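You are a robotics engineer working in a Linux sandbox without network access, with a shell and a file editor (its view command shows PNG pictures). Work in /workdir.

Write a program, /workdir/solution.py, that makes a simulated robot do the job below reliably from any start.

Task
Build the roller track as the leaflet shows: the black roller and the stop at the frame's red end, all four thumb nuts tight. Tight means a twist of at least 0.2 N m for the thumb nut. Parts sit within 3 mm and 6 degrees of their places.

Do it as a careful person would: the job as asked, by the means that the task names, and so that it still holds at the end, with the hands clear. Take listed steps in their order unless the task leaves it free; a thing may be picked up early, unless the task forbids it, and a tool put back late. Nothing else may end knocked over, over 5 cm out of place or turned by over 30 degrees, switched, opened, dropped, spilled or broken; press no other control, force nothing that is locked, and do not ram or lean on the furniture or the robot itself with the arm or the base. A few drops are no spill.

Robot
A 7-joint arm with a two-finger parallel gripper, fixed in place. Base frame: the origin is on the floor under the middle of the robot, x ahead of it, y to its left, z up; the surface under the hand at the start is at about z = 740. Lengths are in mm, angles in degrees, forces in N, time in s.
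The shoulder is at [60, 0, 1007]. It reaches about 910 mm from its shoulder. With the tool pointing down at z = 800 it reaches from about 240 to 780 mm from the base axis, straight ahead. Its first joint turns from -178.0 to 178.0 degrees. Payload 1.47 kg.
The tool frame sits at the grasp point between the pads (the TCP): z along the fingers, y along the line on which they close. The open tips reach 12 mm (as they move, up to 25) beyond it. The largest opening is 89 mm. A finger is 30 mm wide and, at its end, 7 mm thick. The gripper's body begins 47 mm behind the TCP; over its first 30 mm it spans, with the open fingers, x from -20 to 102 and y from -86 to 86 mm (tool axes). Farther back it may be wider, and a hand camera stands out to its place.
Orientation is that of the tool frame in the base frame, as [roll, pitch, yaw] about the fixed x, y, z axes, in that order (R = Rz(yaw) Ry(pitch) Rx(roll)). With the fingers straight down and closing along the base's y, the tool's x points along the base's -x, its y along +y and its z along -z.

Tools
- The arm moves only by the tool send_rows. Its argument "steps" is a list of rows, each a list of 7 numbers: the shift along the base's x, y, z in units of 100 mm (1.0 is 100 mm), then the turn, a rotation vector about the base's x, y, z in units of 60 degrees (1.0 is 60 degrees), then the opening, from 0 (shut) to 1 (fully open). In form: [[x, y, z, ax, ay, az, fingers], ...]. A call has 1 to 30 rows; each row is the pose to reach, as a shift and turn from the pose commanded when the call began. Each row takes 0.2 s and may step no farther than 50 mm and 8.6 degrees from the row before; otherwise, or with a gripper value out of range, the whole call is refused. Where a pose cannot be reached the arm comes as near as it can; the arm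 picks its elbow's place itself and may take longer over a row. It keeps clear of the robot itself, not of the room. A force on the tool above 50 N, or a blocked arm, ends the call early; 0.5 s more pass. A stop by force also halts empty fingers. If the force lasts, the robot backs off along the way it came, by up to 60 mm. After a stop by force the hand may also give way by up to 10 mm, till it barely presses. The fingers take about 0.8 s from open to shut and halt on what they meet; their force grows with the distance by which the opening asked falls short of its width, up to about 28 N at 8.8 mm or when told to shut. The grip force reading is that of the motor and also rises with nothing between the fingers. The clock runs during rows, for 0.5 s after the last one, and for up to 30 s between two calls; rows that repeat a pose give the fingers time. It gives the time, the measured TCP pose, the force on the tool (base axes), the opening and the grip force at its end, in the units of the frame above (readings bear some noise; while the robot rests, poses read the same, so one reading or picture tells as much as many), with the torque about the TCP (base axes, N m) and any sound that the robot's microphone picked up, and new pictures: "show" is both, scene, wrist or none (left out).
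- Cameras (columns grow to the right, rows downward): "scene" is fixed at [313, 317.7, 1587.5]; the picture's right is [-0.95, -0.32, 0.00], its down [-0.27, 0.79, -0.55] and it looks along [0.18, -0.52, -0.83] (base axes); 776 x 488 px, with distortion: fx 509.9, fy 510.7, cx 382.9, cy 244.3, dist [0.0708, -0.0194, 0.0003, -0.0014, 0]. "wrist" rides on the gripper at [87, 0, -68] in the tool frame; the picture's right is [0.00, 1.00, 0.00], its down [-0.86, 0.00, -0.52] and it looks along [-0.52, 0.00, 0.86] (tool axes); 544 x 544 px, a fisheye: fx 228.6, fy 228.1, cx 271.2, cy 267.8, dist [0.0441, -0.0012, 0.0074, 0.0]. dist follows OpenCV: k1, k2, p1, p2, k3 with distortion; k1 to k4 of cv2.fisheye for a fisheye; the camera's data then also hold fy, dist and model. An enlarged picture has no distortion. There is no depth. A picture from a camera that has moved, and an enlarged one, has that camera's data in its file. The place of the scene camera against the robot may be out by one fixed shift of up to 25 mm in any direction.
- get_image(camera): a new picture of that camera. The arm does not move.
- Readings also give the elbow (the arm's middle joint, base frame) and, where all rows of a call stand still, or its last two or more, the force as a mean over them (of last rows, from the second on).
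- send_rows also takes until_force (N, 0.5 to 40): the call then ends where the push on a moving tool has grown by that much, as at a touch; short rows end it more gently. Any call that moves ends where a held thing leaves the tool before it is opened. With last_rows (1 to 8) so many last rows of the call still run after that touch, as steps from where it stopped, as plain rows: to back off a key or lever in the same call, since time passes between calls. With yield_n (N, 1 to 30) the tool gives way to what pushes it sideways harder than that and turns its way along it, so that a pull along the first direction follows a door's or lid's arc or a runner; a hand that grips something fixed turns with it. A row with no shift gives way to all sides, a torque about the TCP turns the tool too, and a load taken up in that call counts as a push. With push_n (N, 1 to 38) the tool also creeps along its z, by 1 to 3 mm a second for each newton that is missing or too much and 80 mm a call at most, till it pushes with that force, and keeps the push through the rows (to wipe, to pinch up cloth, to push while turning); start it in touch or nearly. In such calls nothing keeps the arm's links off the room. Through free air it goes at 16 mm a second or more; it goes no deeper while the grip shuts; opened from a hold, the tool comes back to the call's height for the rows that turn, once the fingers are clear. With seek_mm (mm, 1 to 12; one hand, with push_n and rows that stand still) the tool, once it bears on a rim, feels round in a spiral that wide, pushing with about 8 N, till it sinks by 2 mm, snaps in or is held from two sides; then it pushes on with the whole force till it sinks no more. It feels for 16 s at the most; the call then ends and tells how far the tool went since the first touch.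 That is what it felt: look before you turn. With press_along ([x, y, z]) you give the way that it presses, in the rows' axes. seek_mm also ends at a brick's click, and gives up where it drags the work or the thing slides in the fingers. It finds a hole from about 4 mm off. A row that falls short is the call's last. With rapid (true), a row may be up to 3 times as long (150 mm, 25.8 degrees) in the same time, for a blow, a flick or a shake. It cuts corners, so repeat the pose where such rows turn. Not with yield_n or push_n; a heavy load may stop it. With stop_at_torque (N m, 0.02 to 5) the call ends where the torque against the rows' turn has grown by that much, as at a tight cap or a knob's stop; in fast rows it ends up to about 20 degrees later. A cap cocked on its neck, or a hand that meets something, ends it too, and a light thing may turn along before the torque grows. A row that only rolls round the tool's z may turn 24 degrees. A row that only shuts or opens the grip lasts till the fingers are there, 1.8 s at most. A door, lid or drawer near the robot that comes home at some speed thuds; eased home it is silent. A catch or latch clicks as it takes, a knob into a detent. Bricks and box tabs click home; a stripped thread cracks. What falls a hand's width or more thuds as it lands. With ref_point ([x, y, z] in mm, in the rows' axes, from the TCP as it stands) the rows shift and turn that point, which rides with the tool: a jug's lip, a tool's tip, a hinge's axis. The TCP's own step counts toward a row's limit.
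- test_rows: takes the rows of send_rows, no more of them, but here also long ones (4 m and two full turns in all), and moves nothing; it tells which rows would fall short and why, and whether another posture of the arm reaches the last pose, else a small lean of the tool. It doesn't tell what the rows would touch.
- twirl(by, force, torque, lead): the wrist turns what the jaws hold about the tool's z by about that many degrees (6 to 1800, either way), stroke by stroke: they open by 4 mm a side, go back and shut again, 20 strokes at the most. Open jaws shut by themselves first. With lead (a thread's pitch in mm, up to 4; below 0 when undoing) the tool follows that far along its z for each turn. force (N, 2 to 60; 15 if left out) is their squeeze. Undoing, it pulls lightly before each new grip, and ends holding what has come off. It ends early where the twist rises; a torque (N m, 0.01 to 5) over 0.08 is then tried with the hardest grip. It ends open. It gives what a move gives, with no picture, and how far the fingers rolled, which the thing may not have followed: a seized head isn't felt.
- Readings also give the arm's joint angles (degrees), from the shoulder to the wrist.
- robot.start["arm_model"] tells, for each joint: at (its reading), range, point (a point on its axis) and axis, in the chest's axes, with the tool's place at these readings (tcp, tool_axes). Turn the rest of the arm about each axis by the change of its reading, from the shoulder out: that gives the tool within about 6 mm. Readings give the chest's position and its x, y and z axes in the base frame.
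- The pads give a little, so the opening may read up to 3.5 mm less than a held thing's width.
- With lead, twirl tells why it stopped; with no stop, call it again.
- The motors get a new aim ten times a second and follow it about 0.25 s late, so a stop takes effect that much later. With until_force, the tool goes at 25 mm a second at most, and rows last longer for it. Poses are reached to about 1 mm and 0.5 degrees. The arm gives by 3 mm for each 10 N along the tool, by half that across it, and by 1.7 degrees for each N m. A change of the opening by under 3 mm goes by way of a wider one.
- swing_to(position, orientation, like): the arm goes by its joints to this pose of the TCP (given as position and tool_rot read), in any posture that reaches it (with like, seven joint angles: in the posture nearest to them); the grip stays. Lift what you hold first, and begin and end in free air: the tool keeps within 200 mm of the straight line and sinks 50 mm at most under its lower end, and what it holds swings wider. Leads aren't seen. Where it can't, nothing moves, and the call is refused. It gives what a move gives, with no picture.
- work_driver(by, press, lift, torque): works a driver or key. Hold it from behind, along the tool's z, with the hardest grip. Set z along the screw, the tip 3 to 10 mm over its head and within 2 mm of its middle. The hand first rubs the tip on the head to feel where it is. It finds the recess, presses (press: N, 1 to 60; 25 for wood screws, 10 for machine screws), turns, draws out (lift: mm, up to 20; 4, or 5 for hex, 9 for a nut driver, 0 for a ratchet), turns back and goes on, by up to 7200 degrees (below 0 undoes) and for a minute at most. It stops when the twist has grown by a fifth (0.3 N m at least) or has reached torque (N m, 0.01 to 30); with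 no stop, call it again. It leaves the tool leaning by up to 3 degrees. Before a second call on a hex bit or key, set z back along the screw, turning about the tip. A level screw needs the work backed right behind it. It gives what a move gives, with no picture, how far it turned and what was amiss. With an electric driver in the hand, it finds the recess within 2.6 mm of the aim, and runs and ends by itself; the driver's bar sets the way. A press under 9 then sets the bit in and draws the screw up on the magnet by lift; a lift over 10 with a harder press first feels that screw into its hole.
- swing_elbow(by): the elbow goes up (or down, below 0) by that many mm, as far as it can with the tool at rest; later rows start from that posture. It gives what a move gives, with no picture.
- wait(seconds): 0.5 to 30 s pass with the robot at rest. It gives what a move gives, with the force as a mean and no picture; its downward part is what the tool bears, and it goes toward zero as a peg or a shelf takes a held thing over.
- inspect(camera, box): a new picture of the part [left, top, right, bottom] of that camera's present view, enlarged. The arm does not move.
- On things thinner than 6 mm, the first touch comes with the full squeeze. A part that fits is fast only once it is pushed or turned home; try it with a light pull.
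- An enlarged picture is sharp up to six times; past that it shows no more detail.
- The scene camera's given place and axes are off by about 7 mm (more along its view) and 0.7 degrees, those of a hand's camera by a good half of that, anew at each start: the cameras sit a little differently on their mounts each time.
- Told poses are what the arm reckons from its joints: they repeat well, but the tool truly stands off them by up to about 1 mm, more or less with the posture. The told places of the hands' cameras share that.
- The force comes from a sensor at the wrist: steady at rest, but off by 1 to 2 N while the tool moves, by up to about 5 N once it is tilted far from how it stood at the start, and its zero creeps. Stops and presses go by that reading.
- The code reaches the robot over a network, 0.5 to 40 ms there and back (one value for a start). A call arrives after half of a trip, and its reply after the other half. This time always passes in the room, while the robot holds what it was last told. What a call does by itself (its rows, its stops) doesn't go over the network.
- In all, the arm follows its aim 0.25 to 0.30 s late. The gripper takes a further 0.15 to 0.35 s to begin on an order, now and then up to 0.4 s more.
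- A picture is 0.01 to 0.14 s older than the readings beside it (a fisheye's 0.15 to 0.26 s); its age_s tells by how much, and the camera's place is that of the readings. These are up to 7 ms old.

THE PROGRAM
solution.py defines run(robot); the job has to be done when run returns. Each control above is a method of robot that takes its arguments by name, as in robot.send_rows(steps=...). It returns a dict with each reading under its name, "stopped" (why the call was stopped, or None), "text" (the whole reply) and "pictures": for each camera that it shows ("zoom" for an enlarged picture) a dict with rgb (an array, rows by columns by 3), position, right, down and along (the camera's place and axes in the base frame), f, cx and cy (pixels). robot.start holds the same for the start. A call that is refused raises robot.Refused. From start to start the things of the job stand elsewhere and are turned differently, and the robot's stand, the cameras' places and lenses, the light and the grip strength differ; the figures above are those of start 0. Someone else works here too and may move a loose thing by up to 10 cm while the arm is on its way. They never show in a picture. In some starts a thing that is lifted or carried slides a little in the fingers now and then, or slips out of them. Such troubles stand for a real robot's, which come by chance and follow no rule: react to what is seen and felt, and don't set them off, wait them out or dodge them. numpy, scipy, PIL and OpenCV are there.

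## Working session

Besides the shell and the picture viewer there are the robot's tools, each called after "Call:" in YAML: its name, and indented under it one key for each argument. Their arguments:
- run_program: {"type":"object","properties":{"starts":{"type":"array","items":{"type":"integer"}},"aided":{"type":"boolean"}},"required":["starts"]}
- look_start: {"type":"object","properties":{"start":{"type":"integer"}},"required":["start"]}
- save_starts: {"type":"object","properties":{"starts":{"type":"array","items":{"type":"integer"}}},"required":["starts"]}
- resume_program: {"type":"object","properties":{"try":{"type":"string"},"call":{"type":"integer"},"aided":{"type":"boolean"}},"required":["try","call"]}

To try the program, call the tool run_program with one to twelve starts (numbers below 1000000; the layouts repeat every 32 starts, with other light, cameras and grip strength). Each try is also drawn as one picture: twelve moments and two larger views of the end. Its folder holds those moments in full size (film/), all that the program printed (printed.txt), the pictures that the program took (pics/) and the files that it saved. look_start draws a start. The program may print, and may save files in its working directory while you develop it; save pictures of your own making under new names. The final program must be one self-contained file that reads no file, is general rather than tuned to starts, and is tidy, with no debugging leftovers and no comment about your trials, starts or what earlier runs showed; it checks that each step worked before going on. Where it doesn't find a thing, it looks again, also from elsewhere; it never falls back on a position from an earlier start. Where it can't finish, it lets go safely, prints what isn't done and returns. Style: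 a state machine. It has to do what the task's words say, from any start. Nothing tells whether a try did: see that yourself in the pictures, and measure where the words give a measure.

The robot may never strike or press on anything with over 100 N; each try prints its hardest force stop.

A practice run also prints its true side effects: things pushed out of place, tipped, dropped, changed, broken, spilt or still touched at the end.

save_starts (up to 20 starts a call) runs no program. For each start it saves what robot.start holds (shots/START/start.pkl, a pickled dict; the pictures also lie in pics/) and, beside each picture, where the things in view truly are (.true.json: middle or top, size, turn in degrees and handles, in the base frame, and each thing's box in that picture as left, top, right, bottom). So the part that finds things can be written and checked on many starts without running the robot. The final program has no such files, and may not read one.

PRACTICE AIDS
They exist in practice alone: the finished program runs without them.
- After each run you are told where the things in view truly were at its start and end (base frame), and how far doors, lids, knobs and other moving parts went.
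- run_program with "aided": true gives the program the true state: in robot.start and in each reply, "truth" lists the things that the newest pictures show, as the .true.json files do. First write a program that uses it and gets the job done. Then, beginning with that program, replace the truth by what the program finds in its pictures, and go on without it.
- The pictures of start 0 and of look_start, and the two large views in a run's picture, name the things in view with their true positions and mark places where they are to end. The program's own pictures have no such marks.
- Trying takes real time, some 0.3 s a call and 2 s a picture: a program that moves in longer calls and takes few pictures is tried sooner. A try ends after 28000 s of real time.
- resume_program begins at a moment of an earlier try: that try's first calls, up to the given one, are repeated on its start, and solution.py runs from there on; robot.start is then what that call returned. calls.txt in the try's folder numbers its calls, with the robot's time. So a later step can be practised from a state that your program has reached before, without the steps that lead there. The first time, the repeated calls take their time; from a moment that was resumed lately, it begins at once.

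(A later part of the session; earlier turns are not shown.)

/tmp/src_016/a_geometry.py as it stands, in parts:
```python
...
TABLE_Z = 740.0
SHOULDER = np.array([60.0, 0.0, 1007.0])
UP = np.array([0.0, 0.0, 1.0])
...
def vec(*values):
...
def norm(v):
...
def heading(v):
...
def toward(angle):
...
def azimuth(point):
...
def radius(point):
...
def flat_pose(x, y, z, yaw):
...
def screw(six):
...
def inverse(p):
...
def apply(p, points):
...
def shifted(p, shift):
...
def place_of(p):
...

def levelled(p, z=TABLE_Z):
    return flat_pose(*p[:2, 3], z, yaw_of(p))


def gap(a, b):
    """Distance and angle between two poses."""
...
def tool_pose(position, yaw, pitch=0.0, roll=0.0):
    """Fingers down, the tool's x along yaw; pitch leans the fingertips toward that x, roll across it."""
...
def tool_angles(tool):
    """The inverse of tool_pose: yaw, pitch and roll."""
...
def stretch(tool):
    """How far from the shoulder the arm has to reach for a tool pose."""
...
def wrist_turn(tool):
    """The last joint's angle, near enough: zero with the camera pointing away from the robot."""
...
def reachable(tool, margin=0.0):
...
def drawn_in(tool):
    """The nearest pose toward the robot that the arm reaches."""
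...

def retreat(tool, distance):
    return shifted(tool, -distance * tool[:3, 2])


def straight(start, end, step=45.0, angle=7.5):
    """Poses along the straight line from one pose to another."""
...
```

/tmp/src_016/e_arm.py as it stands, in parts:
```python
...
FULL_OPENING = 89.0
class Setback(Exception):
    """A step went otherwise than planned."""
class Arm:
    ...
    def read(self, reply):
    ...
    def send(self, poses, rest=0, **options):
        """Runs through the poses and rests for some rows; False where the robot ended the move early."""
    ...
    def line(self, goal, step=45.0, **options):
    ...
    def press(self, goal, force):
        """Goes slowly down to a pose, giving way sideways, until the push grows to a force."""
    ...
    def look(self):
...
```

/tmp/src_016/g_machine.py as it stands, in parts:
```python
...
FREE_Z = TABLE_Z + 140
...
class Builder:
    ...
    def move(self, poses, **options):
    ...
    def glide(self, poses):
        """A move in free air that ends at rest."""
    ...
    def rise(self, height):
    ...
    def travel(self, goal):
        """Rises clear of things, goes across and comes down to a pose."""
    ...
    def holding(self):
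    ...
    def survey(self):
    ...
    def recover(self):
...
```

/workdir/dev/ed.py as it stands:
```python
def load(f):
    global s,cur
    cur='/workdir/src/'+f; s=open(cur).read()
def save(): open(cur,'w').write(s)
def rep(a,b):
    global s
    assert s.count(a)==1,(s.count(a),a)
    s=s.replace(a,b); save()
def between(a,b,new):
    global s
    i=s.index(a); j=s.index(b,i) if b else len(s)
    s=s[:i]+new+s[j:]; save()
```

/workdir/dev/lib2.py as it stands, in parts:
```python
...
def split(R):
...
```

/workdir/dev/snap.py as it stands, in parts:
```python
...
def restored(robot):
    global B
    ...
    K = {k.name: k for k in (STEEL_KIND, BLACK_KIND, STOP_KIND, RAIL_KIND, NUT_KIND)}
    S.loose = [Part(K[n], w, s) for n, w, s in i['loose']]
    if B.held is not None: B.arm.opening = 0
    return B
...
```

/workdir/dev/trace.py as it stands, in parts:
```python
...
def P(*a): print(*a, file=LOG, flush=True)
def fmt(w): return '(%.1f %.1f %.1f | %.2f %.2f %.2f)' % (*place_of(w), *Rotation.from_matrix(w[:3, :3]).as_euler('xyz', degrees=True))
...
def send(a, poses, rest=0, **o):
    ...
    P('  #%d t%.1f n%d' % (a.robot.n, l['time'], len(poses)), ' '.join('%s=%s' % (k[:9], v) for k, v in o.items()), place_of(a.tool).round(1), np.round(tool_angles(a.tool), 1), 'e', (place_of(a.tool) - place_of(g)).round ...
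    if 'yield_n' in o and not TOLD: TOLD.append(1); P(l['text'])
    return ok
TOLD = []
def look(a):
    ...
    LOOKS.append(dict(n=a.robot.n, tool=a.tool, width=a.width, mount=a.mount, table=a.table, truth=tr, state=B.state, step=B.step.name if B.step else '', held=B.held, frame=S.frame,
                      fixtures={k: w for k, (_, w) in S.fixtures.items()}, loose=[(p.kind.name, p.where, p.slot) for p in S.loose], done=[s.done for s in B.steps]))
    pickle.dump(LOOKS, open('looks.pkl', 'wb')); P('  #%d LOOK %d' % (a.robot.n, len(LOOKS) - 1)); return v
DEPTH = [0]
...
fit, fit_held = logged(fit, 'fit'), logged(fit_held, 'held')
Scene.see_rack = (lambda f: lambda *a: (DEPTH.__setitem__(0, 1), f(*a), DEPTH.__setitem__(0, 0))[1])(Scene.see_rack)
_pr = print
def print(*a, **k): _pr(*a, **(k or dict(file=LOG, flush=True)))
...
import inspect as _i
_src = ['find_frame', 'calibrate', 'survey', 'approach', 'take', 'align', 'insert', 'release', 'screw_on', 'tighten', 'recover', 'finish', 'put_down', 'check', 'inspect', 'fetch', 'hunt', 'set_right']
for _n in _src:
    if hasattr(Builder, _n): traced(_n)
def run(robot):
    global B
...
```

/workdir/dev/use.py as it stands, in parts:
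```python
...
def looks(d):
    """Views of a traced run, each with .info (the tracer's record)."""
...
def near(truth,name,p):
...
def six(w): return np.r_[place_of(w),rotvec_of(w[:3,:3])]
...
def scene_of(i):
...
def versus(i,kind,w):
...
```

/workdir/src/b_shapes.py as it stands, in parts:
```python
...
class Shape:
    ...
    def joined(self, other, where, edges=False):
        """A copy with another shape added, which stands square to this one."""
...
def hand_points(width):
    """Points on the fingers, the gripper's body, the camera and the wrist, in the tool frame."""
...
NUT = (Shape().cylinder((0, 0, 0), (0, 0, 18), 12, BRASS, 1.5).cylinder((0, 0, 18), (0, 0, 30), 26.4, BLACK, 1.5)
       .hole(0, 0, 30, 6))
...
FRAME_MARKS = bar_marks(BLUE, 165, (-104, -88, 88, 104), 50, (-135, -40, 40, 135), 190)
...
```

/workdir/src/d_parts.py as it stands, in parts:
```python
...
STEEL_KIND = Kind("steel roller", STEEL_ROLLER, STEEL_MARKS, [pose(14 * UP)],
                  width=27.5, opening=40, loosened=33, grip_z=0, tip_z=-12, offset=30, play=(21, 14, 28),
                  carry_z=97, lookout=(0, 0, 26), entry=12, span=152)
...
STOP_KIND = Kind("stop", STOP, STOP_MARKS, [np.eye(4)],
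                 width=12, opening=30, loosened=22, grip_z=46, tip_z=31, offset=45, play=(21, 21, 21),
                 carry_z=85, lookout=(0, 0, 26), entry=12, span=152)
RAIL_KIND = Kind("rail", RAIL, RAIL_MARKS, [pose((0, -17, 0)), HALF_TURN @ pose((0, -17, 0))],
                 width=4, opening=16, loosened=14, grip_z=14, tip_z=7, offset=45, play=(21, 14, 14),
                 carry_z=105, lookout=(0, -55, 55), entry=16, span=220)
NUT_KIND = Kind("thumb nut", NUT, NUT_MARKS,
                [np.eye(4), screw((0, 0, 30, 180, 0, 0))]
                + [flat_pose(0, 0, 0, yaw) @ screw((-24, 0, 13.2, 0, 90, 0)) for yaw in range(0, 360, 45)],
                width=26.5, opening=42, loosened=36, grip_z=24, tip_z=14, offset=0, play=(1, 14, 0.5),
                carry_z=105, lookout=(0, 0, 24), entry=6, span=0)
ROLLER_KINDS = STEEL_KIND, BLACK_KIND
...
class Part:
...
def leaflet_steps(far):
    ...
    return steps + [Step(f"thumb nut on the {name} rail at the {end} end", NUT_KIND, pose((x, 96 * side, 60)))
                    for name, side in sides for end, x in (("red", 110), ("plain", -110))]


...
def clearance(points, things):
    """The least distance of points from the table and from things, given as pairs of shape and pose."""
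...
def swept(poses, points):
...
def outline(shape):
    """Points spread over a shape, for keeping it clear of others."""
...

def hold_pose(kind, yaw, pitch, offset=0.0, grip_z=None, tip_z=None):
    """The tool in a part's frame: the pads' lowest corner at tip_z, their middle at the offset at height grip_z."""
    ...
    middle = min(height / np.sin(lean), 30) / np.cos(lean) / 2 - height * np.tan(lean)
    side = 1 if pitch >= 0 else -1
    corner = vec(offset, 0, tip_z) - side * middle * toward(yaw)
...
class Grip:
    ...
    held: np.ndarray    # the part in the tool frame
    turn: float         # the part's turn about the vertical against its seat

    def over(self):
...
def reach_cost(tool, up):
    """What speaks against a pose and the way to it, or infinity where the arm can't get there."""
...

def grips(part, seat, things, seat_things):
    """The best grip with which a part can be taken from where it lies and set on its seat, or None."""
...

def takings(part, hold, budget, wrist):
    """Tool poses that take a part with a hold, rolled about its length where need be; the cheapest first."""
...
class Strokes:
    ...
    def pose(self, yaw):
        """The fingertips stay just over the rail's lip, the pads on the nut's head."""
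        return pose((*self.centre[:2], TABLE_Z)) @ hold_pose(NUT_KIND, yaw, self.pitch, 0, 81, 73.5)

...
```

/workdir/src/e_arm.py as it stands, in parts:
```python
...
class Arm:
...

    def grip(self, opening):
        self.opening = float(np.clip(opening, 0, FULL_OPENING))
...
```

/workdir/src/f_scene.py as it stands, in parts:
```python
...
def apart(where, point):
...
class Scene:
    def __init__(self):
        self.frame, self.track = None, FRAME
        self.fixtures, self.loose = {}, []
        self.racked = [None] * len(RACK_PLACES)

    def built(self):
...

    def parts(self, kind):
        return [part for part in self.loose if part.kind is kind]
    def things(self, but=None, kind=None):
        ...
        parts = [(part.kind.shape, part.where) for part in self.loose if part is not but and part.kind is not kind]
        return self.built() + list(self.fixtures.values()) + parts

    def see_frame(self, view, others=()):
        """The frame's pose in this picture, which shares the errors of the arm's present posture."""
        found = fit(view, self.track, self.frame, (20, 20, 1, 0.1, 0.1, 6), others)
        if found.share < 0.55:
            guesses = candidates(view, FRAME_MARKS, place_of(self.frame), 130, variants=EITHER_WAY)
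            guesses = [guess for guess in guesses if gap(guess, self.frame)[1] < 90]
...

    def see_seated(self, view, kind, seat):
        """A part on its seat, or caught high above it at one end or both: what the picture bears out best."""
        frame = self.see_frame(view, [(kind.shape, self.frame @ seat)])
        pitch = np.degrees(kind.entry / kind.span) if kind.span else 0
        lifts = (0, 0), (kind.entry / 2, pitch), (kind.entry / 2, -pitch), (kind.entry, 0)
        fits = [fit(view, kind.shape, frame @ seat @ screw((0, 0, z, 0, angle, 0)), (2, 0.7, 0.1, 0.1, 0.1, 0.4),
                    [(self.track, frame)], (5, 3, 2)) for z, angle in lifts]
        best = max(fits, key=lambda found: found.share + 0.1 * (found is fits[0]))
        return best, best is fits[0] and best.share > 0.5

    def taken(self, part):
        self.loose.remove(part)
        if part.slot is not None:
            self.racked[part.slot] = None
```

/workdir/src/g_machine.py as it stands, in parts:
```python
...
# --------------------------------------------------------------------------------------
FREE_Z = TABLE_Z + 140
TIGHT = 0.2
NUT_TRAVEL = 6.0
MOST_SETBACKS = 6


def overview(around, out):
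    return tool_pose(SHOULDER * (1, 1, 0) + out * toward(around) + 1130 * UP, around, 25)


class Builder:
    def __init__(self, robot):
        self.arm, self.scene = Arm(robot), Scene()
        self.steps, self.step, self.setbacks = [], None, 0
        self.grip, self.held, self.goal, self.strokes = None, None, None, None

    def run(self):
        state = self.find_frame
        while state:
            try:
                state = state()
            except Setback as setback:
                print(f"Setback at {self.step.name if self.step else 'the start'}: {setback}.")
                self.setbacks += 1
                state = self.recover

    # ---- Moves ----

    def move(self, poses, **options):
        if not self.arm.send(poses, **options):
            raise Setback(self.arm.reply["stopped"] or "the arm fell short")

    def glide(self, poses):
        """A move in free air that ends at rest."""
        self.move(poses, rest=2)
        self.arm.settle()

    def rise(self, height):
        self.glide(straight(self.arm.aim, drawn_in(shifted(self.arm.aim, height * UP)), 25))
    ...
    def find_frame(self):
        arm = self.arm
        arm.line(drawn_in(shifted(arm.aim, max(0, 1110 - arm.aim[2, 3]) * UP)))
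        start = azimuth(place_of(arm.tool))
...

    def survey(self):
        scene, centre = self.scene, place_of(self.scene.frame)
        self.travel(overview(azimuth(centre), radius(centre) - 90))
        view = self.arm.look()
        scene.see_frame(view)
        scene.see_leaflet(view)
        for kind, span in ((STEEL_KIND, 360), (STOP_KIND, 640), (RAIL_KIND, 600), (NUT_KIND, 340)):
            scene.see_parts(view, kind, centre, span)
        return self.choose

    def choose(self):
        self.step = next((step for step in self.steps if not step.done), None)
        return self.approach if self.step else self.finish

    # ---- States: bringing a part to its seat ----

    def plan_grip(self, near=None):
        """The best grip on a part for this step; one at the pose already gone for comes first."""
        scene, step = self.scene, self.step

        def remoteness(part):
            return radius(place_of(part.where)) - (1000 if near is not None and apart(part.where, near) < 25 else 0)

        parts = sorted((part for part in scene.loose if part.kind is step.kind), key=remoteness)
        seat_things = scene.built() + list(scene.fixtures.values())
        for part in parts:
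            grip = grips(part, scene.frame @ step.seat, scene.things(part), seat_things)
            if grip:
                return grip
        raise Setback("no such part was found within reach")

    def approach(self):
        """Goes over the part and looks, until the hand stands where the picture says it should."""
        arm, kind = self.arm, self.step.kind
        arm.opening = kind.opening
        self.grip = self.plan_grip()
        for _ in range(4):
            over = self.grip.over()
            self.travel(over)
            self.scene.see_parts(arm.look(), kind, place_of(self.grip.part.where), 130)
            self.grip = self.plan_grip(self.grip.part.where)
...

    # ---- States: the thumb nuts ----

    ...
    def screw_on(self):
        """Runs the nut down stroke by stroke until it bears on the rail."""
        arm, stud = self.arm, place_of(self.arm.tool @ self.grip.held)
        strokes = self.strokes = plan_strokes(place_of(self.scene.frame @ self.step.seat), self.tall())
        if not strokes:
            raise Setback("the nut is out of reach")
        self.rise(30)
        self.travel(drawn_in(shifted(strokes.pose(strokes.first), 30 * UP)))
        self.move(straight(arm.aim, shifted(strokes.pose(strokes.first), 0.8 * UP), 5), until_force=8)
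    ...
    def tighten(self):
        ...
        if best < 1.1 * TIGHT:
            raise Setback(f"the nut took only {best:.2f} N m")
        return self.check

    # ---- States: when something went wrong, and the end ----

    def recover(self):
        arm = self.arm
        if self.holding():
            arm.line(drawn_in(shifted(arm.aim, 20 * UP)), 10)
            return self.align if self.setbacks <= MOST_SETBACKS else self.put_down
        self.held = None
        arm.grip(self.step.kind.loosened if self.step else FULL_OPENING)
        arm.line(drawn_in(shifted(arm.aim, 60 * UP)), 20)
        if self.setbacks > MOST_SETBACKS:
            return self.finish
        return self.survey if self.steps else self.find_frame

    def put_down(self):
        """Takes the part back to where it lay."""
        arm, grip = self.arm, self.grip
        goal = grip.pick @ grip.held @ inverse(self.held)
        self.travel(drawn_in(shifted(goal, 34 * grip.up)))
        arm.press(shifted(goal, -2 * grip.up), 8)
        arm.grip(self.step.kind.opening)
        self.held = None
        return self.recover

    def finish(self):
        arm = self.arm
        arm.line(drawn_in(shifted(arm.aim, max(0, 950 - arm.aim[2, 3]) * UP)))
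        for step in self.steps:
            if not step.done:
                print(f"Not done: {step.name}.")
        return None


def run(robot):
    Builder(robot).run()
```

```bash
cd /workdir; python3 - <<'E'
exec(open('/workdir/dev/ed.py').read())
load('d_parts.py')
rep("""    turn: float         # the part's turn about the vertical against its seat
""","""    turn: float = 0.0   # the part's turn about the vertical against its seat
    rest: np.ndarray = None     # the tool's pose at which to put it down again, where it can't go to its seat yet
""")
between("def grips(","def takings(",'''def takeable(part, pick, up, things):
    way = [shifted(pick, k * up) for k in (0, 6, 12, 24, 48)]
    return clearance(swept(way, hand_points(part.kind.opening)), [(part.kind.shape, part.where), *things]) > 0.5


def seatable(kind, tool, things):
    return clearance(apply(tool, hand_points(kind.loosened)), things)


def holds(part):
    """Ways to hold a part, each with what speaks against it."""
    kind = part.kind
    if kind is NUT_KIND:
        return [(pitch, hold_pose(kind, 0, pitch)) for pitch in range(0, 41, 5)]
    offsets = kind.offset * np.linspace(-1, 1, 7)
    shallow = (0, 8) if part.stray and kind in ROLLER_KINDS else (0,)
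    return [(max(pitch, -2 * pitch) + 0.4 * abs(offset) + 4 * less, hold_pose(kind, yaw, pitch, offset, less))
            for yaw, pitch, offset, less in product((0, 180), range(-40, 41, 5), offsets, shallow)]


def best_grip(part, seat, things, seat_things):
    """The best grip with which a part can be taken from where it lies and set on its seat, or None."""
    kind, settings, best = part.kind, [], None
    seat_turns = {NUT_KIND: np.arange(0, 360, 15), RAIL_KIND: (0,)}.get(kind, (0, 180))
    for (cost, hold), angle in product(holds(part), seat_turns):
        tool = seat @ flat_pose(0, 0, 0, angle) @ hold
        settings.append((cost + 0.02 * abs(wrist_turn(tool)) + reach_cost(tool, UP), hold, angle, tool))
    for cost, hold, angle, tool in sorted(settings, key=lambda setting: setting[0]):
        budget = (best.cost if best else np.inf) - cost
        if not budget > 0:
            break
        if seatable(kind, tool, seat_things) > 0.5:
            options = takings(part, hold, budget, wrist_turn(tool))
            best = next((Grip(cost + extra, part, pick, up, inverse(hold), angle)
                         for extra, pick, up in options if takeable(part, pick, up, things)), best)
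    return best


def righting_grip(nut, spots, things):
    """A grip across the head of a fallen nut, with which the hand can tip it up and stand it on a free spot.

    A nut that stands on its head is laid on its side first."""
    head, axis = apply(nut.where, NUT_KIND.grip_z * UP), nut.where[:3, 2]
    swing, headings, height = tilt_of(nut.where), [heading(axis)], NUT_KIND.grip_z
    if swing > 110:
        swing, headings, height = swing - 90, range(0, 360, 30) if swing > 165 else headings, NUT_KIND.width / 2
    picks = []
    for yaw, way, pitch, x, z in product(headings, (1, -1), range(-30, 71, 5), (0, -6, 6), (16, 21)):
        pad, later = pose((-x, 0, -z)), pitch + way * swing
        pick = tool_pose(head, yaw + 90 - 90 * way, pitch) @ pad
        if -31 < later < 71:
            cost = 0.3 * (abs(pitch - 15) + abs(later - 15)) + abs(x) + z + reach_cost(pick, UP)
            picks.append((cost, pick, pad, later))
    for cost, pick, pad, later in sorted(picks, key=lambda option: option[0]):
        if cost < np.inf and takeable(nut, pick, UP, things):
            rests = [tool_pose((*spot[:2], TABLE_Z + height), yaw, later) @ pad for spot in spots for yaw in range(0, 360, 15)]
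            costs = [reach_cost(rest, UP) + 0.02 * sum(gap(rest, pick)) for rest in rests]
            for k in np.argsort(costs):
                stood = Part(NUT_KIND, rests[k] @ inverse(pick) @ nut.where)
                room = clearance(apply(stood.where, outline(NUT)) + 30 * UP * (stood.where[2, 3] < 0), things)
                if costs[k] < np.inf and room > -8 and takeable(stood, rests[k], UP, things):
                    return Grip(cost + costs[k], nut, pick, UP, inverse(pick) @ nut.where, rest=rests[k])
    return None


''')
rep("""                room = clearance(apply(stood.where, outline(NUT)) + 30 * UP * (stood.where[2, 3] < 0), things)
                if costs[k] < np.inf and room > -8 and takeable(stood, rests[k], UP, things):
""","""                if costs[k] < np.inf and takeable(stood, rests[k], UP, things):
""")
between("def hold_pose(","    side = 1 if pitch",'''def hold_pose(kind, yaw, pitch, offset=0.0, shallower=0.0):
    """The tool in a part's frame: the pads' lowest corner at tip_z, their middle at the offset at height grip_z."""
    tip_z = kind.tip_z + shallower
    lean, height = np.radians(max(abs(pitch), 0.01)), kind.grip_z - tip_z
    middle = min(height / np.sin(lean), 30) / np.cos(lean) / 2 - height * np.tan(lean)
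''')
rep('''        return pose((*self.centre[:2], TABLE_Z)) @ hold_pose(NUT_KIND, yaw, self.pitch, 0, 81, 73.5)''',
'''        return pose((*self.centre[:2], TABLE_Z + 57)) @ hold_pose(NUT_KIND, yaw, self.pitch, 0, 2.5)''')
rep("""                    for name, side in sides for end, x in (("red", 110), ("plain", -110))]""","""                    for name, side in sides for end, x in (("red", 110), ("plain", -110))]""")
load('a_geometry.py')
rep("def levelled(",'''def tilt_of(p):
    return float(np.degrees(np.arccos(np.clip(p[2, 2], -1, 1))))


def levelled(''')
rep('''def retreat(tool, distance):
    return shifted(tool, -distance * tool[:3, 2])


''','')
load('f_scene.py')
between("    def see_seated(",None,'''    def see_seated(self, view, kind, seat):
        """The part on its seat if the picture bears that out better than a part caught high above it, else None."""
        frame = self.see_frame(view, [(kind.shape, self.frame @ seat)])
        if kind is NUT_KIND:
            spread, lifts = (0.7, 0.7, 2, 0.5, 0.5, 0.1), [(0, 0), (-6, 0)]
        else:
            slant = np.degrees(kind.entry / kind.span)
            spread = (2, 0.3, 0.05, 0.1, 0.05, 0.2)
            lifts = [(0, 0), (kind.entry / 2, slant), (kind.entry / 2, -slant), (kind.entry, 0)]
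        fits = [fit(view, kind.shape, frame @ seat @ screw((0, 0, z, 0, angle, 0)), spread, [(self.track, frame)], (5, 3, 2))
                for z, angle in lifts]
        best = max(fits, key=lambda found: found.share + 0.06 * (found is fits[0]))
        aside = norm((inverse(frame @ seat) @ best.where)[:2, 3])
        return best.where if best.share > 0.5 and aside < 2.8 and (best is fits[0] or kind is NUT_KIND) else None

    def taken(self, part):
        self.loose.remove(part)
        if part.slot is not None:
            self.racked[part.slot] = None

    def free_spots(self, nut):
        """Places on the table where a nut has stood or this one lies, with nothing else near."""
        head = apply(nut.where, NUT_KIND.grip_z * UP)
        spots = self.vacated + [head] * bool(head[2] < TABLE_Z + 18)
        return [spot for spot in spots if clearance(vec(*spot[:2], TABLE_Z + 28), self.things(nut)) > 25]
''')
rep("        self.fixtures, self.loose = {}, []\n","        self.fixtures, self.loose, self.vacated = {}, [], []\n")
rep("""            self.racked[part.slot] = None

    def free""","""            self.racked[part.slot] = None
        if part.kind is NUT_KIND and not part.stray:
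            self.vacated.append(place_of(part.where))

    def free""")
load('e_arm.py')
rep("    def grip(self, opening):",'''    def seek(self):
        """Feels round in a small spiral under a light push; True once a hole has taken what is held."""
        self.send([self.aim], rest=1, push_n=8, seek_mm=5, press_along=[0, 0, -1])
        self.aim = self.tool
        return "it sank" in (self.reply["stopped"] or "")

    def grip(self, opening):''')
load('g_machine.py')
between("FREE_Z =","    # ---- Moves ----",'''FREE_Z = TABLE_Z + 140
TIGHT = 0.2
NUT_TRAVEL = 6.0
MOST_SETBACKS = 12


def overview(around, out):
    return tool_pose(SHOULDER * (1, 1, 0) + out * toward(around) + 1130 * UP, around, 25)


def close_view(point):
    """A pose from which the camera sees the table round a point, clear of the fingers."""
    around, out = azimuth(point), radius(point)
    position = SHOULDER * (1, 1, 0) + max(out - 50, 250) * toward(around) + (FREE_Z + 10) * UP
    return drawn_in(tool_pose(position, around, np.interp(out, (350, 650), (0, 25))))


class Builder:
    def __init__(self, robot):
        self.arm, self.scene = Arm(robot), Scene()
        self.steps, self.step = [], None
        self.setbacks = 0       # in this step
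        self.misses = 0         # with this grip
        self.placed = False     # this step's part was let go on its seat
        self.last_seen = None   # where a missing part may be
        self.grip, self.held, self.goal, self.strokes = None, None, None, None

    def run(self):
        state = self.find_frame
        while state:
            try:
                state = state() if self.setbacks <= MOST_SETBACKS else self.finish()
            except (Setback, self.arm.robot.Refused) as setback:
                print(f"Setback at {self.step.name if self.step else 'the start'}: {setback}.")
                self.setbacks += 1
                state = self.recover if self.setbacks <= MOST_SETBACKS + 2 else None

''')
between("    def survey(self):","    # ---- States: the thumb nuts ----",'''    def survey(self):
        """Takes in the whole table from above."""
        scene, centre = self.scene, place_of(self.scene.frame)
        self.travel(overview(azimuth(centre), radius(centre) - 90))
        view = self.arm.look()
        scene.see_frame(view)
        scene.see_leaflet(view)
        for kind, span in ((STEEL_KIND, 360), (STOP_KIND, 640), (RAIL_KIND, 600), (NUT_KIND, 340)):
            scene.see_parts(view, kind, centre, span)
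        return self.choose

    def choose(self):
        self.step = next((step for step in self.steps if not step.done), None)
        self.setbacks, self.placed, self.last_seen = 0, False, None
        return self.approach if self.step else self.finish

    def hunt(self):
        """Looks for missing parts where they were last seen, on the frame, and then all over the table."""
        scene, kind, centre = self.scene, self.step.kind, place_of(self.scene.frame)
        wanted = sum(step.kind is kind and not step.done for step in self.steps)
        spots = [spot for spot in (self.last_seen, centre) if spot is not None]
        lookouts = [(close_view(spot), spot, 200) for spot in spots]
        for aside, out in product((0, 35, -35, 70, -70), (330, 560)):
            around = float(np.clip(azimuth(centre) + aside, -110, 110))
            lookouts.append((overview(around, out), SHOULDER + (out + 30) * toward(around), 300))
        for count, (lookout, spot, span) in enumerate(lookouts, 1):
            self.travel(lookout)
            view = self.arm.look()
            scene.see_frame(view, needed=False)
            scene.see_parts(view, kind, spot, span)
            if len(scene.parts(kind)) < wanted:
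                scene.see_strays(view, kind, spot, span)
            if (count >= len(spots) or len(scene.parts(kind)) >= wanted) and self.plan_grip():
                return self.approach
        raise Setback("no such part was found within reach")

    # ---- States: bringing a part to its seat ----

    def plan_grip(self, aimed_at=None):
        """The best grip on a part for this step, or None. The one already gone for comes first, then fallen ones."""
        scene, step = self.scene, self.step

        def rank(part):
            return aimed_at is None or apart(part.where, aimed_at) > 25, not part.stray, radius(place_of(part.where))

        for part in sorted(scene.parts(step.kind), key=rank):
            if part.kind is NUT_KIND and tilt_of(part.where) > 25:
                grip = righting_grip(part, scene.free_spots(part), scene.things(part))
            else:
                grip = best_grip(part, scene.frame @ step.seat, scene.things(part), scene.standing())
            if grip:
                return grip
        return None

    def approach(self):
        """Goes over the part and looks, until the hand stands where the picture says it should."""
        arm, scene, kind = self.arm, self.scene, self.step.kind
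        arm.opening = kind.opening
        self.grip = self.plan_grip()
        for _ in range(5):
            if not self.grip:
                raise Setback("no part is in sight that the hand can take")
            over, spot = self.grip.over(), place_of(self.grip.part.where)
            self.travel(over)
            view, count = arm.look(), len(scene.parts(kind))
            scene.see_parts(view, kind, spot, 130)
            if len(scene.parts(kind)) < count:
                scene.see_strays(view, kind, spot, 110)
            self.grip, self.last_seen = self.plan_grip(spot), spot
            if self.grip and max(gap(over, self.grip.over())) < 20:
                return self.take
        raise Setback("the part doesn't stay in one place")

    def take(self):
        arm, grip = self.arm, self.grip
        self.glide(straight(arm.aim, shifted(grip.pick, 36 * grip.up)))
        arm.line(grip.pick, 5, until_force=8)
        if gap(arm.tool, grip.pick)[0] > 4:
            raise Setback("the fingers met something on the way to the part")
        arm.grip(0)
        self.held, self.misses = grip.held, 0
        self.scene.taken(grip.part)
        if not self.holding():
            raise Setback("the fingers didn't close on the part")
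        self.move(straight(arm.aim, shifted(grip.pick, 30 * grip.up), 10))
        return self.align if grip.rest is None else self.put_down

    def see_held(self, view):
        """Measures how the part sits in the fingers."""
        kind = self.step.kind
        found = fit_held(view, kind.shape, self.arm.tool @ self.held, kind.play)
        if not self.holding() or found.share < (0.5 if kind is NUT_KIND else 0.68):
            raise Setback("the part is not to be seen in the fingers")
        self.held = inverse(self.arm.tool) @ found.where
        return kind.shape, found.where

    def align(self):
        """Carries the part to its seat, and measures it and the frame in one picture."""
        def aim_at(frame):
            seat = frame @ self.step.seat
            self.goal = seat @ flat_pose(0, 0, 0, self.grip.turn) @ inverse(self.held)
            if not reachable(self.goal, -3) or seatable(kind, self.goal, self.scene.standing()) < -2:
                raise Setback("the hand can't bring the part to its seat as it holds it")
            return drawn_in(shifted(self.goal, seat[:3, :3] @ kind.lookout))

        kind = self.step.kind
        hover = aim_at(self.scene.frame)
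        for _ in range(4):
            self.travel(hover)
            view = self.arm.look()
            hover = aim_at(self.scene.see_frame(view, [self.see_held(view)]))
            distance, angle = gap(self.arm.aim, hover)
            if distance < 4 and angle < 2.5:
                return self.insert
        raise Setback("the part doesn't come to rest over its seat")

    def lower(self):
        """Presses the part down, giving way sideways to slopes; tells how far over its seat it bears."""
        force, beyond = (6, 5) if self.step.kind is NUT_KIND else (12, 3)
        arm = self.arm
        arm.press(pose((*arm.aim[:2, 3], self.goal[2, 3] - beyond), self.goal[:3, :3]), force)
        if not self.holding():
            raise Setback("the part left the fingers")
        return arm.tool[2, 3] - self.goal[2, 3]

    def insert(self):
        arm, kind, goal = self.arm, self.step.kind, self.goal
        above = drawn_in(shifted(goal, kind.lookout[2] * UP))
        self.glide(straight(arm.aim, above) + straight(above, shifted(goal, (kind.entry + 4) * UP)))
        height = self.lower()
        if kind is NUT_KIND or (kind is RAIL_KIND and height > 2.8):
            return self.feel
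        if height > 2.8:
            raise Setback("the part doesn't go onto its seat")
        return self.release

    def feel(self):
        """Feels for the studs. A rail that one stud has taken is swayed about it until the other does too."""
        arm, kind = self.arm, self.step.kind
        if kind is NUT_KIND:
            if not arm.seek() or apart(arm.tool, place_of(self.goal)) > 5:
                raise Setback("the nut doesn't go onto its stud")
            return self.release
        if arm.tool[2, 3] - self.goal[2, 3] > 11.5:
            arm.seek()
        height, middle = self.lower(), place_of(arm.aim)
        for aside in (1.5, -1.5, 3, -3):
            if height > 2.8:
                arm.line(pose(middle + aside * arm.aim[:3, 1] - UP, self.goal[:3, :3]), 1.0, until_force=8)
                height = self.lower()
        if height > 4.5:
            raise Setback("the rail doesn't go over its studs")
        return self.release

    def release(self):
        self.arm.grip(self.step.kind.loosened)
        self.held, self.placed = None, True
        return self.check

    def check(self):
        """Steps back and aside, and sees whether the part sits where the leaflet has it."""
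        arm, scene, step = self.arm, self.scene, self.step
        above = drawn_in(shifted(self.goal, 60 * UP))
        inward = above[:3, 1] * np.copysign(1, above[:3, 1] @ (place_of(scene.frame) - place_of(above)))
        for aside in (0, 40) if step.kind is NUT_KIND else (55, -55):
            lookout = drawn_in(shifted(above, aside * inward))
            self.glide(straight(arm.aim, above, 25) + straight(above, lookout))
            if scene.see_seated(arm.look(), step.kind, step.seat) is not None:
                return self.screw_on if step.kind is NUT_KIND else self.tick_off
        self.placed = False
        raise Setback("the part doesn't sit in its place")

    def tick_off(self):
        step = self.step
        seat = shifted(step.seat, -NUT_TRAVEL * UP) if step.kind is NUT_KIND else step.seat
        self.scene.track = self.scene.track.joined(step.kind.shape, seat, step.kind is RAIL_KIND)
        step.done = True
        return self.choose

''')
rep('''        arm, stud = self.arm, place_of(self.arm.tool @ self.grip.held)
''','''        arm = self.arm
''')
rep('''        self.rise(30)
        self.travel(drawn_in(shifted(strokes.pose(strokes.first), 30 * UP)))''','''        self.travel(drawn_in(shifted(strokes.pose(strokes.first), 30 * UP)))''')
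rep('''            raise Setback(f"the nut took only {best:.2f} N m")
        return self.check''','''            raise Setback(f"the nut took only {best:.2f} N m")
        self.rise(30)
        return self.tick_off''')
between("    def recover(self):","def run(robot)",'''    def recover(self):
        """Draws back, and goes on from what the hand holds and what stands on the seat."""
        arm = self.arm
        if self.holding():
            self.misses += 1
            arm.line(drawn_in(shifted(arm.aim, 20 * UP)), 10)
            return self.align if self.misses < 3 and self.grip.rest is None else self.put_down
        if self.held is not None or self.last_seen is None:
            self.held, self.last_seen = None, place_of(arm.tool)
        arm.grip(self.step.kind.loosened if self.step else FULL_OPENING)
        arm.line(drawn_in(shifted(arm.aim, min(50, max(0, 1000 - arm.aim[2, 3])) * UP)), 20)
        if not self.step:
            return self.find_frame
        return self.check if self.placed else self.hunt

    def put_down(self):
        """Stands a fallen nut up, or takes a part that is badly held back to where it lay."""
        arm, grip = self.arm, self.grip
        slide = place_of(grip.pick @ grip.held) - place_of(grip.pick @ self.held)
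        goal = shifted(grip.pick, slide) if grip.rest is None else grip.rest
        self.travel(drawn_in(shifted(goal, 34 * grip.up)))
        self.glide(straight(arm.aim, shifted(goal, 14 * grip.up)))
        arm.press(shifted(goal, -4 * grip.up), 4)
        self.last_seen = place_of(arm.tool @ self.held)
        arm.grip(self.step.kind.opening)
        self.held, self.setbacks = None, self.setbacks + 1
        self.glide(straight(arm.aim, drawn_in(shifted(arm.aim, 45 * grip.up)), 15))
        return self.hunt

    def finish(self):
        """Sets down what the hand may still hold, draws it clear and tells what is left undone."""
        arm = self.arm
        if self.holding():
            arm.press(shifted(arm.aim, (TABLE_Z - arm.aim[2, 3]) * UP), 5)
        if self.step:
            arm.grip(self.step.kind.opening)
        self.held = None
        arm.line(drawn_in(shifted(arm.aim, max(0, 950 - arm.aim[2, 3]) * UP)), 25)
        for name in [step.name for step in self.steps if not step.done] if self.steps else ["the whole track"]:
            print(f"Not done: {name}.")
        return None


''')
rep('''        self.placed = False
        raise Setback("the part doesn't sit in its place")''','''        self.placed, self.last_seen = False, place_of(scene.frame @ step.seat)
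        raise Setback("the part doesn't sit in its place")''')
load('f_scene.py')
rep('''    def see_frame(self, view, others=()):''','''    def see_frame(self, view, others=(), needed=True):''')
rep('''        if found.share < 0.55:
            guesses = candidates(view, FRAME_MARKS''','''        if not needed and (found.share < 0.55 or found.support < 80):
            return self.frame
        if found.share < 0.55:
            guesses = candidates(view, FRAME_MARKS''')
rep('''        return self.built() + list(self.fixtures.values()) + parts''','''        return self.standing() + parts''')
rep('''    def parts(self, kind):''','''    def standing(self):
        return self.built() + list(self.fixtures.values())

    def parts(self, kind):''')
s=open('dev/trace.py').read()
s=s.replace("'inspect', 'fetch', 'hunt', 'set_right']","'hunt', 'feel']").replace("(p.kind.name, p.where, p.slot) for p in S.loose]","(p.kind.name, p.where, p.slot, p.stray) for p in S.loose], vacated=list(S.vacated)")
s=s.replace("""    if 'yield_n' in o and not TOLD: TOLD.append(1); P(l['text'])\n""","""    if 'seek_mm' in o: P('      seek', l.get('the tool went since the first touch'), l['stopped'])\n""")
s=s.replace("Scene.see_rack = (lambda f: lambda *a: (DEPTH.__setitem__(0, 1), f(*a), DEPTH.__setitem__(0, 0))[1])(Scene.see_rack)","""def quiet(f, tag):
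    def g(S, view, kind, *a):
        DEPTH[0] += 1; t0 = time.process_time()
        try: return f(S, view, kind, *a)
        finally:
            DEPTH[0] -= 1
            P('     ', tag, '%.1fs' % (time.process_time() - t0), *[('S' if p.stray else '') + ('slot%d' % p.slot if p.slot is not None else fmt(p.where)) for p in S.parts(kind)])
    return g
Scene.see_parts, Scene.see_strays = quiet(Scene.see_parts, 'parts'), quiet(Scene.see_strays, 'strays')""")
open('dev/trace.py','w').write(s)
s=open('dev/snap.py').read()
s=s.replace("S.loose = [Part(K[n], w, s) for n, w, s in i['loose']]","S.loose = [Part(K[n], w, *s) for n, w, *s in i['loose']]; S.vacated = i.get('vacated', [])\n    for p in S.loose:\n        if p.slot is not None: S.racked[p.slot] = p.kind")
open('dev/snap.py','w').write(s)
E
cat > /tmp/t.py <<'E'
exec(open('/workdir/dev/use.py').read())
# rails at approach looks
for d in sorted(glob.glob('runs/016_start*')):
    d=d.split('/')[-1]; V=looks(d)[:66]; n=0
    for k,v in enumerate(V):
        i=v.info
        if (i['state']=='approach' and i['step'][-4:]=='rail') or (i['state']=='survey' and not i['step']):
            n+=1
            if n>7: break
            S=scene_of(i); S.loose=[p for p in S.loose if p.kind is not RAIL_KIND]; t0=time.time()
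            if i['state']=='survey': S.see_frame(v); S.see_parts(v,STOP_KIND,place_of(S.frame),640); S.see_parts(v,RAIL_KIND,place_of(S.frame),600)
            else: S.see_parts(v,RAIL_KIND,place_of(v.tool),130)
            print(d[9:],k,i['state'][0],'%.1f'%(time.time()-t0),len(S.parts(STOP_KIND)),[versus(i,RAIL_KIND,p.where)[:-8] for p in S.parts(RAIL_KIND)])
v=looks('016_start7')[61]; i=v.info; S=scene_of(i); S.see_parts(v,NUT_KIND,place_of(v.tool),130); S.see_strays(v,NUT_KIND,place_of(v.tool),110)
nut=[p for p in S.loose if p.stray][0]; S.vacated=[vec(292,-49,740)]
for rm in (0,1):
    if rm: S.loose=[nut]
    t0=time.time(); g=righting_grip(nut,S.free_spots(nut),S.things(nut)); print(time.time()-t0,g and (g.cost,place_of(g.pick),np.round(tool_angles(g.pick)),place_of(g.rest),np.round(tool_angles(g.rest)),six(g.rest@g.held),stretch(g.pick),stretch(g.rest)))
E
python3 /tmp/t.py | sed -E "s/ +/ /g; s/'//g"
```

```text
0 6 s 2.2 1 [[-0.8 -1.5 0. ] yaw-4/-4, [-0.7 -2.3 0. ] yaw-0/0]
0 31 a 2.9 0 [[-1. -0.3 0. ] yaw-4/-4, [-0.6 -1. 0. ] yaw0/0]
0 32 a 3.0 0 [[-1.5 -0.5 0. ] yaw-4/-4, [-1. -1. -0.] yaw-0/0]
0 35 a 2.0 0 [[-0.9 -1.5 -0. ] yaw-0/0]
0 36 a 2.0 0 [[-0.7 -0.7 -0. ] yaw-0/0]
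11 6 s 2.1 1 [[-0.9 0.5 -0. ] yaw89/88, [-0.3 0.7 -0. ] yaw91/91]
11 32 a 1.9 0 [[-0.2 0.6 -0. ] yaw88/88]
11 33 a 3.0 0 [[-0.8 -0.3 0. ] yaw88/88, [-0.4 -1.7 -0. ] yaw91/91]
11 38 a 0.0 0 []
11 39 a 1.9 0 [[-0.1 -0.2 -0. ] yaw91/91]
11 41 a 2.0 0 [[ 0.2 -0.6 -0. ] yaw91/91]
11 43 a 2.0 0 [[ 0.2 -0.7 -0. ] yaw91/91]
2 6 s 2.3 1 [[-0.8 0.5 -0. ] yaw4/3, [-0.7 -0.4 -0. ] yaw0/0]
2 36 a 2.7 0 [[-0.4 0.4 -0. ] yaw3/3, [ 0.2 0.1 -0. ] yaw-0/0]
2 37 a 2.7 0 [[ 0.1 0.1 -0. ] yaw-0/0, [-0.7 0.6 -0. ] yaw3/3]
2 38 a 1.8 0 [[-0.4 -0.3 -0. ] yaw-0/0]
2 39 a 2.4 0 [[ 0. -0. -0.] yaw-0/0, [-0.8 0.5 0. ] yaw3/3]
2 41 a 2.8 0 [[-0.9 0.6 -0. ] yaw3/3]
2 42 a 2.2 0 [[ 0. 0.1 -0. ] yaw-0/0]
23 6 s 2.1 1 [[ 1.8 0.3 -0. ] yaw46/46, [ 1.9 -0.4 -0. ] yaw45/45]
23 33 a 1.8 0 [[ 1.5 -0.3 0. ] yaw46/46]
23 38 a 2.1 0 [[ 0.3 -0.3 -0. ] yaw45/45]
23 39 a 2.0 0 [[ 2. -0.9 0. ] yaw45/45]
3 6 s 2.2 1 [[ 1.4 -1.7 -0. ] yaw87/88, [ 0.7 -2.3 -0. ] yaw90/90]
3 34 a 3.0 0 [[ 0.5 -0.9 0. ] yaw87/88, [-0.6 -2.2 -0. ] yaw90/90]
3 35 a 3.1 0 [[-0.8 -0.6 -0. ] yaw90/90, [-0.1 -0.7 -0. ] yaw87/88]
7 6 s 2.1 1 [[-0.4 -1.1 0. ] yaw-0/0, [-0.2 -1.5 0. ] yaw-1/-1]
7 33 a 2.9 0 [[-0.5 -0.2 0. ] yaw-0/0, [-0.3 -0.2 0. ] yaw-1/-1]
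7 34 a 2.7 0 [[-0.4 -0.3 0. ] yaw-0/0, [-0.3 -0.3 -0. ] yaw-1/-1]
7 38 a 1.9 0 [[-0.7 -0.4 -0. ] yaw-1/-1]
7 39 a 2.0 0 [[-1.1 -0.3 -0. ] yaw-1/-1]
7 40 a 1.9 0 [[-1. -0.3 0. ] yaw-1/-1]
7 41 a 2.0 0 [[-0.8 0.1 -0. ] yaw-1/-1]
0.22577881813049316 None
0.14042162895202637 (51.34597057103494, array([300.32, -82.55, 770.29]), array([ -2., -20., -0.]), array([288.4 , -94.64, 763.83]), array([45., 70., -0.]), array([300.49, -82.55, 740. , 0. , -0. , 45. ]), 264.888684459923, 237.17192139222976)
```

```bash
cd /workdir; ls; wc -l src/*.py; cat dev/build.sh; cat dev/sum.py; cat dev/trace.py
```

```text
dev
pics
runs
shots
solution.py
src
start0
v
  167 src/a_geometry.py
  209 src/b_shapes.py
  289 src/c_vision.py
  256 src/d_parts.py
   77 src/e_arm.py
  219 src/f_scene.py
  396 src/g_machine.py
 1613 total
#!/bin/bash
# build.sh [extra files]: solution.py from src, with practice-only files appended
cd /workdir; cat src/*.py "$@" > solution.py; python3 -c "import ast;ast.parse(open('/workdir/solution.py').read())" && wc -l solution.py
import sys,glob,re
for d in sorted(glob.glob(f'/workdir/runs/{sys.argv[1]}_start*'),key=lambda s:int(s.split('start')[-1])):
    try: L=open(d+'/log.txt').read().split('\n')
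    except Exception: print(d,'no log'); continue
    out=[];last=None
    for n,l in enumerate(L):
        if l.startswith(('Setback','NOT SEATED','Traceback')) or l.startswith('Not done') and not L[n-1].startswith('Not done'):
            t=l.replace('Setback at ','').replace('steel roller in ','').replace('thumb nut on the','nut').replace('rail at the ','').replace('stopped in ','')[:95]
            if t==last: out[-1]+='+' if len(out[-1])<120 else ''
            else: out.append(f'L{n} {t}')
            last=t
    print(d.split('/')[-1],next((l for l in L[::-1] if l.startswith('END')),'?'),*out,sep='\n   ' if out else ' ')


# ======== practice-only tracing ========
import os, pickle, time, traceback
np.set_printoptions(precision=2, suppress=True, linewidth=250)
LOG = open('log.txt', 'w')
LOOKS = []
WATCHDOG = 1600
def P(*a): print(*a, file=LOG, flush=True)
def fmt(w): return '(%.1f %.1f %.1f | %.2f %.2f %.2f)' % (*place_of(w), *Rotation.from_matrix(w[:3, :3]).as_euler('xyz', degrees=True))
class Spy:
    def __init__(s, robot): s.r = robot; s.start = robot.start; s.Refused = robot.Refused; s.n = 0; s.last = None
    def __getattr__(s, name):
        def call(**k):
            if s.last and s.last.get('time', 0) - s.start.get('time', 0) > WATCHDOG: raise RuntimeError('watchdog')
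            out = getattr(s.r, name)(**k); s.n += 1; s.last = out; return out
        return call
_send, _look, _fit, _cal = Arm.send, Arm.look, fit, calibrate
def send(a, poses, rest=0, **o):
    ok = _send(a, poses, rest, **o); l = a.reply; g = poses[-1]
    P('  #%d t%.1f n%d' % (a.robot.n, l['time'], len(poses)), ' '.join('%s=%s' % (k[:9], v) for k, v in o.items()), place_of(a.tool).round(1), np.round(tool_angles(a.tool), 1), 'e', (place_of(a.tool) - place_of(g)).round(1), 'F', a.force.round(1), 'T', a.torque, 'w', a.width, l['grip_force'], 'q', np.round(l['joint angles']).astype(int), 'S%.0f' % stretch(a.tool), '' if ok else 'STOP ' + (l['stopped'] or 'short')[:90], l.get('sound', ''))
    if 'seek_mm' in o: P('      seek', l.get('the tool went since the first touch'), l['stopped'])
    return ok
TOLD = []
def look(a):
    v = _look(a); tr = a.robot.last.get('truth'); S = B.scene
    LOOKS.append(dict(n=a.robot.n, tool=a.tool, width=a.width, mount=a.mount, table=a.table, truth=tr, state=B.state, step=B.step.name if B.step else '', held=B.held, frame=S.frame,
                      fixtures={k: w for k, (_, w) in S.fixtures.items()}, loose=[(p.kind.name, p.where, p.slot, p.stray) for p in S.loose], vacated=list(S.vacated), done=[s.done for s in B.steps]))
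    pickle.dump(LOOKS, open('looks.pkl', 'wb')); P('  #%d LOOK %d' % (a.robot.n, len(LOOKS) - 1)); return v
DEPTH = [0]
def logged(f, tag):
    def g(view, shape, guess, *a, **k):
        DEPTH[0] += 1; t0 = time.process_time()
        try: r = f(view, shape, guess, *a, **k)
        finally: DEPTH[0] -= 1
        name = next((n for n, s in globals().items() if s is shape), 'track' if shape is B.scene.track else 'joined')
        if not DEPTH[0]: P('     ', tag, name, 'q%.2f s%.0f' % (r.share, r.support), fmt(r.where), 'moved', fmt(inverse(guess) @ r.where), '%.1fs' % (time.process_time() - t0))
        return r
    return g
fit, fit_held = logged(fit, 'fit'), logged(fit_held, 'held')
def quiet(f, tag):
    def g(S, view, kind, *a):
        DEPTH[0] += 1; t0 = time.process_time()
        try: return f(S, view, kind, *a)
        finally:
            DEPTH[0] -= 1
            P('     ', tag, '%.1fs' % (time.process_time() - t0), *[('S' if p.stray else '') + ('slot%d' % p.slot if p.slot is not None else fmt(p.where)) for p in S.parts(kind)])
    return g
Scene.see_parts, Scene.see_strays = quiet(Scene.see_parts, 'parts'), quiet(Scene.see_strays, 'strays')
_pr = print
def print(*a, **k): _pr(*a, **(k or dict(file=LOG, flush=True)))
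def calibrate(views, frame):
    m, f = _cal(views, frame); P('      cal', m, fmt(f.where), f.share); return m, f
_ps = plan_strokes
def plan_strokes(*a):
    r = _ps(*a); P('      strokes', r); return r
Arm.send, Arm.look = send, look
def traced(name):
    f = getattr(Builder, name)
    def g(b):
        b.state = name; P('==', name, '|', b.step.name if b.step else '', '' if b.held is None else 'held ' + fmt(inverse(b.held)))
        try: return f(b)
        except Setback as e: P('!! SETBACK', e); raise
    setattr(Builder, name, g)
import inspect as _i
_src = ['find_frame', 'calibrate', 'survey', 'approach', 'take', 'align', 'insert', 'release', 'screw_on', 'tighten', 'recover', 'finish', 'put_down', 'check', 'hunt', 'feel']
for _n in _src:
    if hasattr(Builder, _n): traced(_n)
def run(robot):
    global B
    B = Builder(Spy(robot)); B.state = ''
    try: B.run()
    except Exception: P(traceback.format_exc()); _pr(traceback.format_exc()[-400:])
    P('END', B.arm.reply['time']); _pr('done', sum(s.done for s in B.steps))
```

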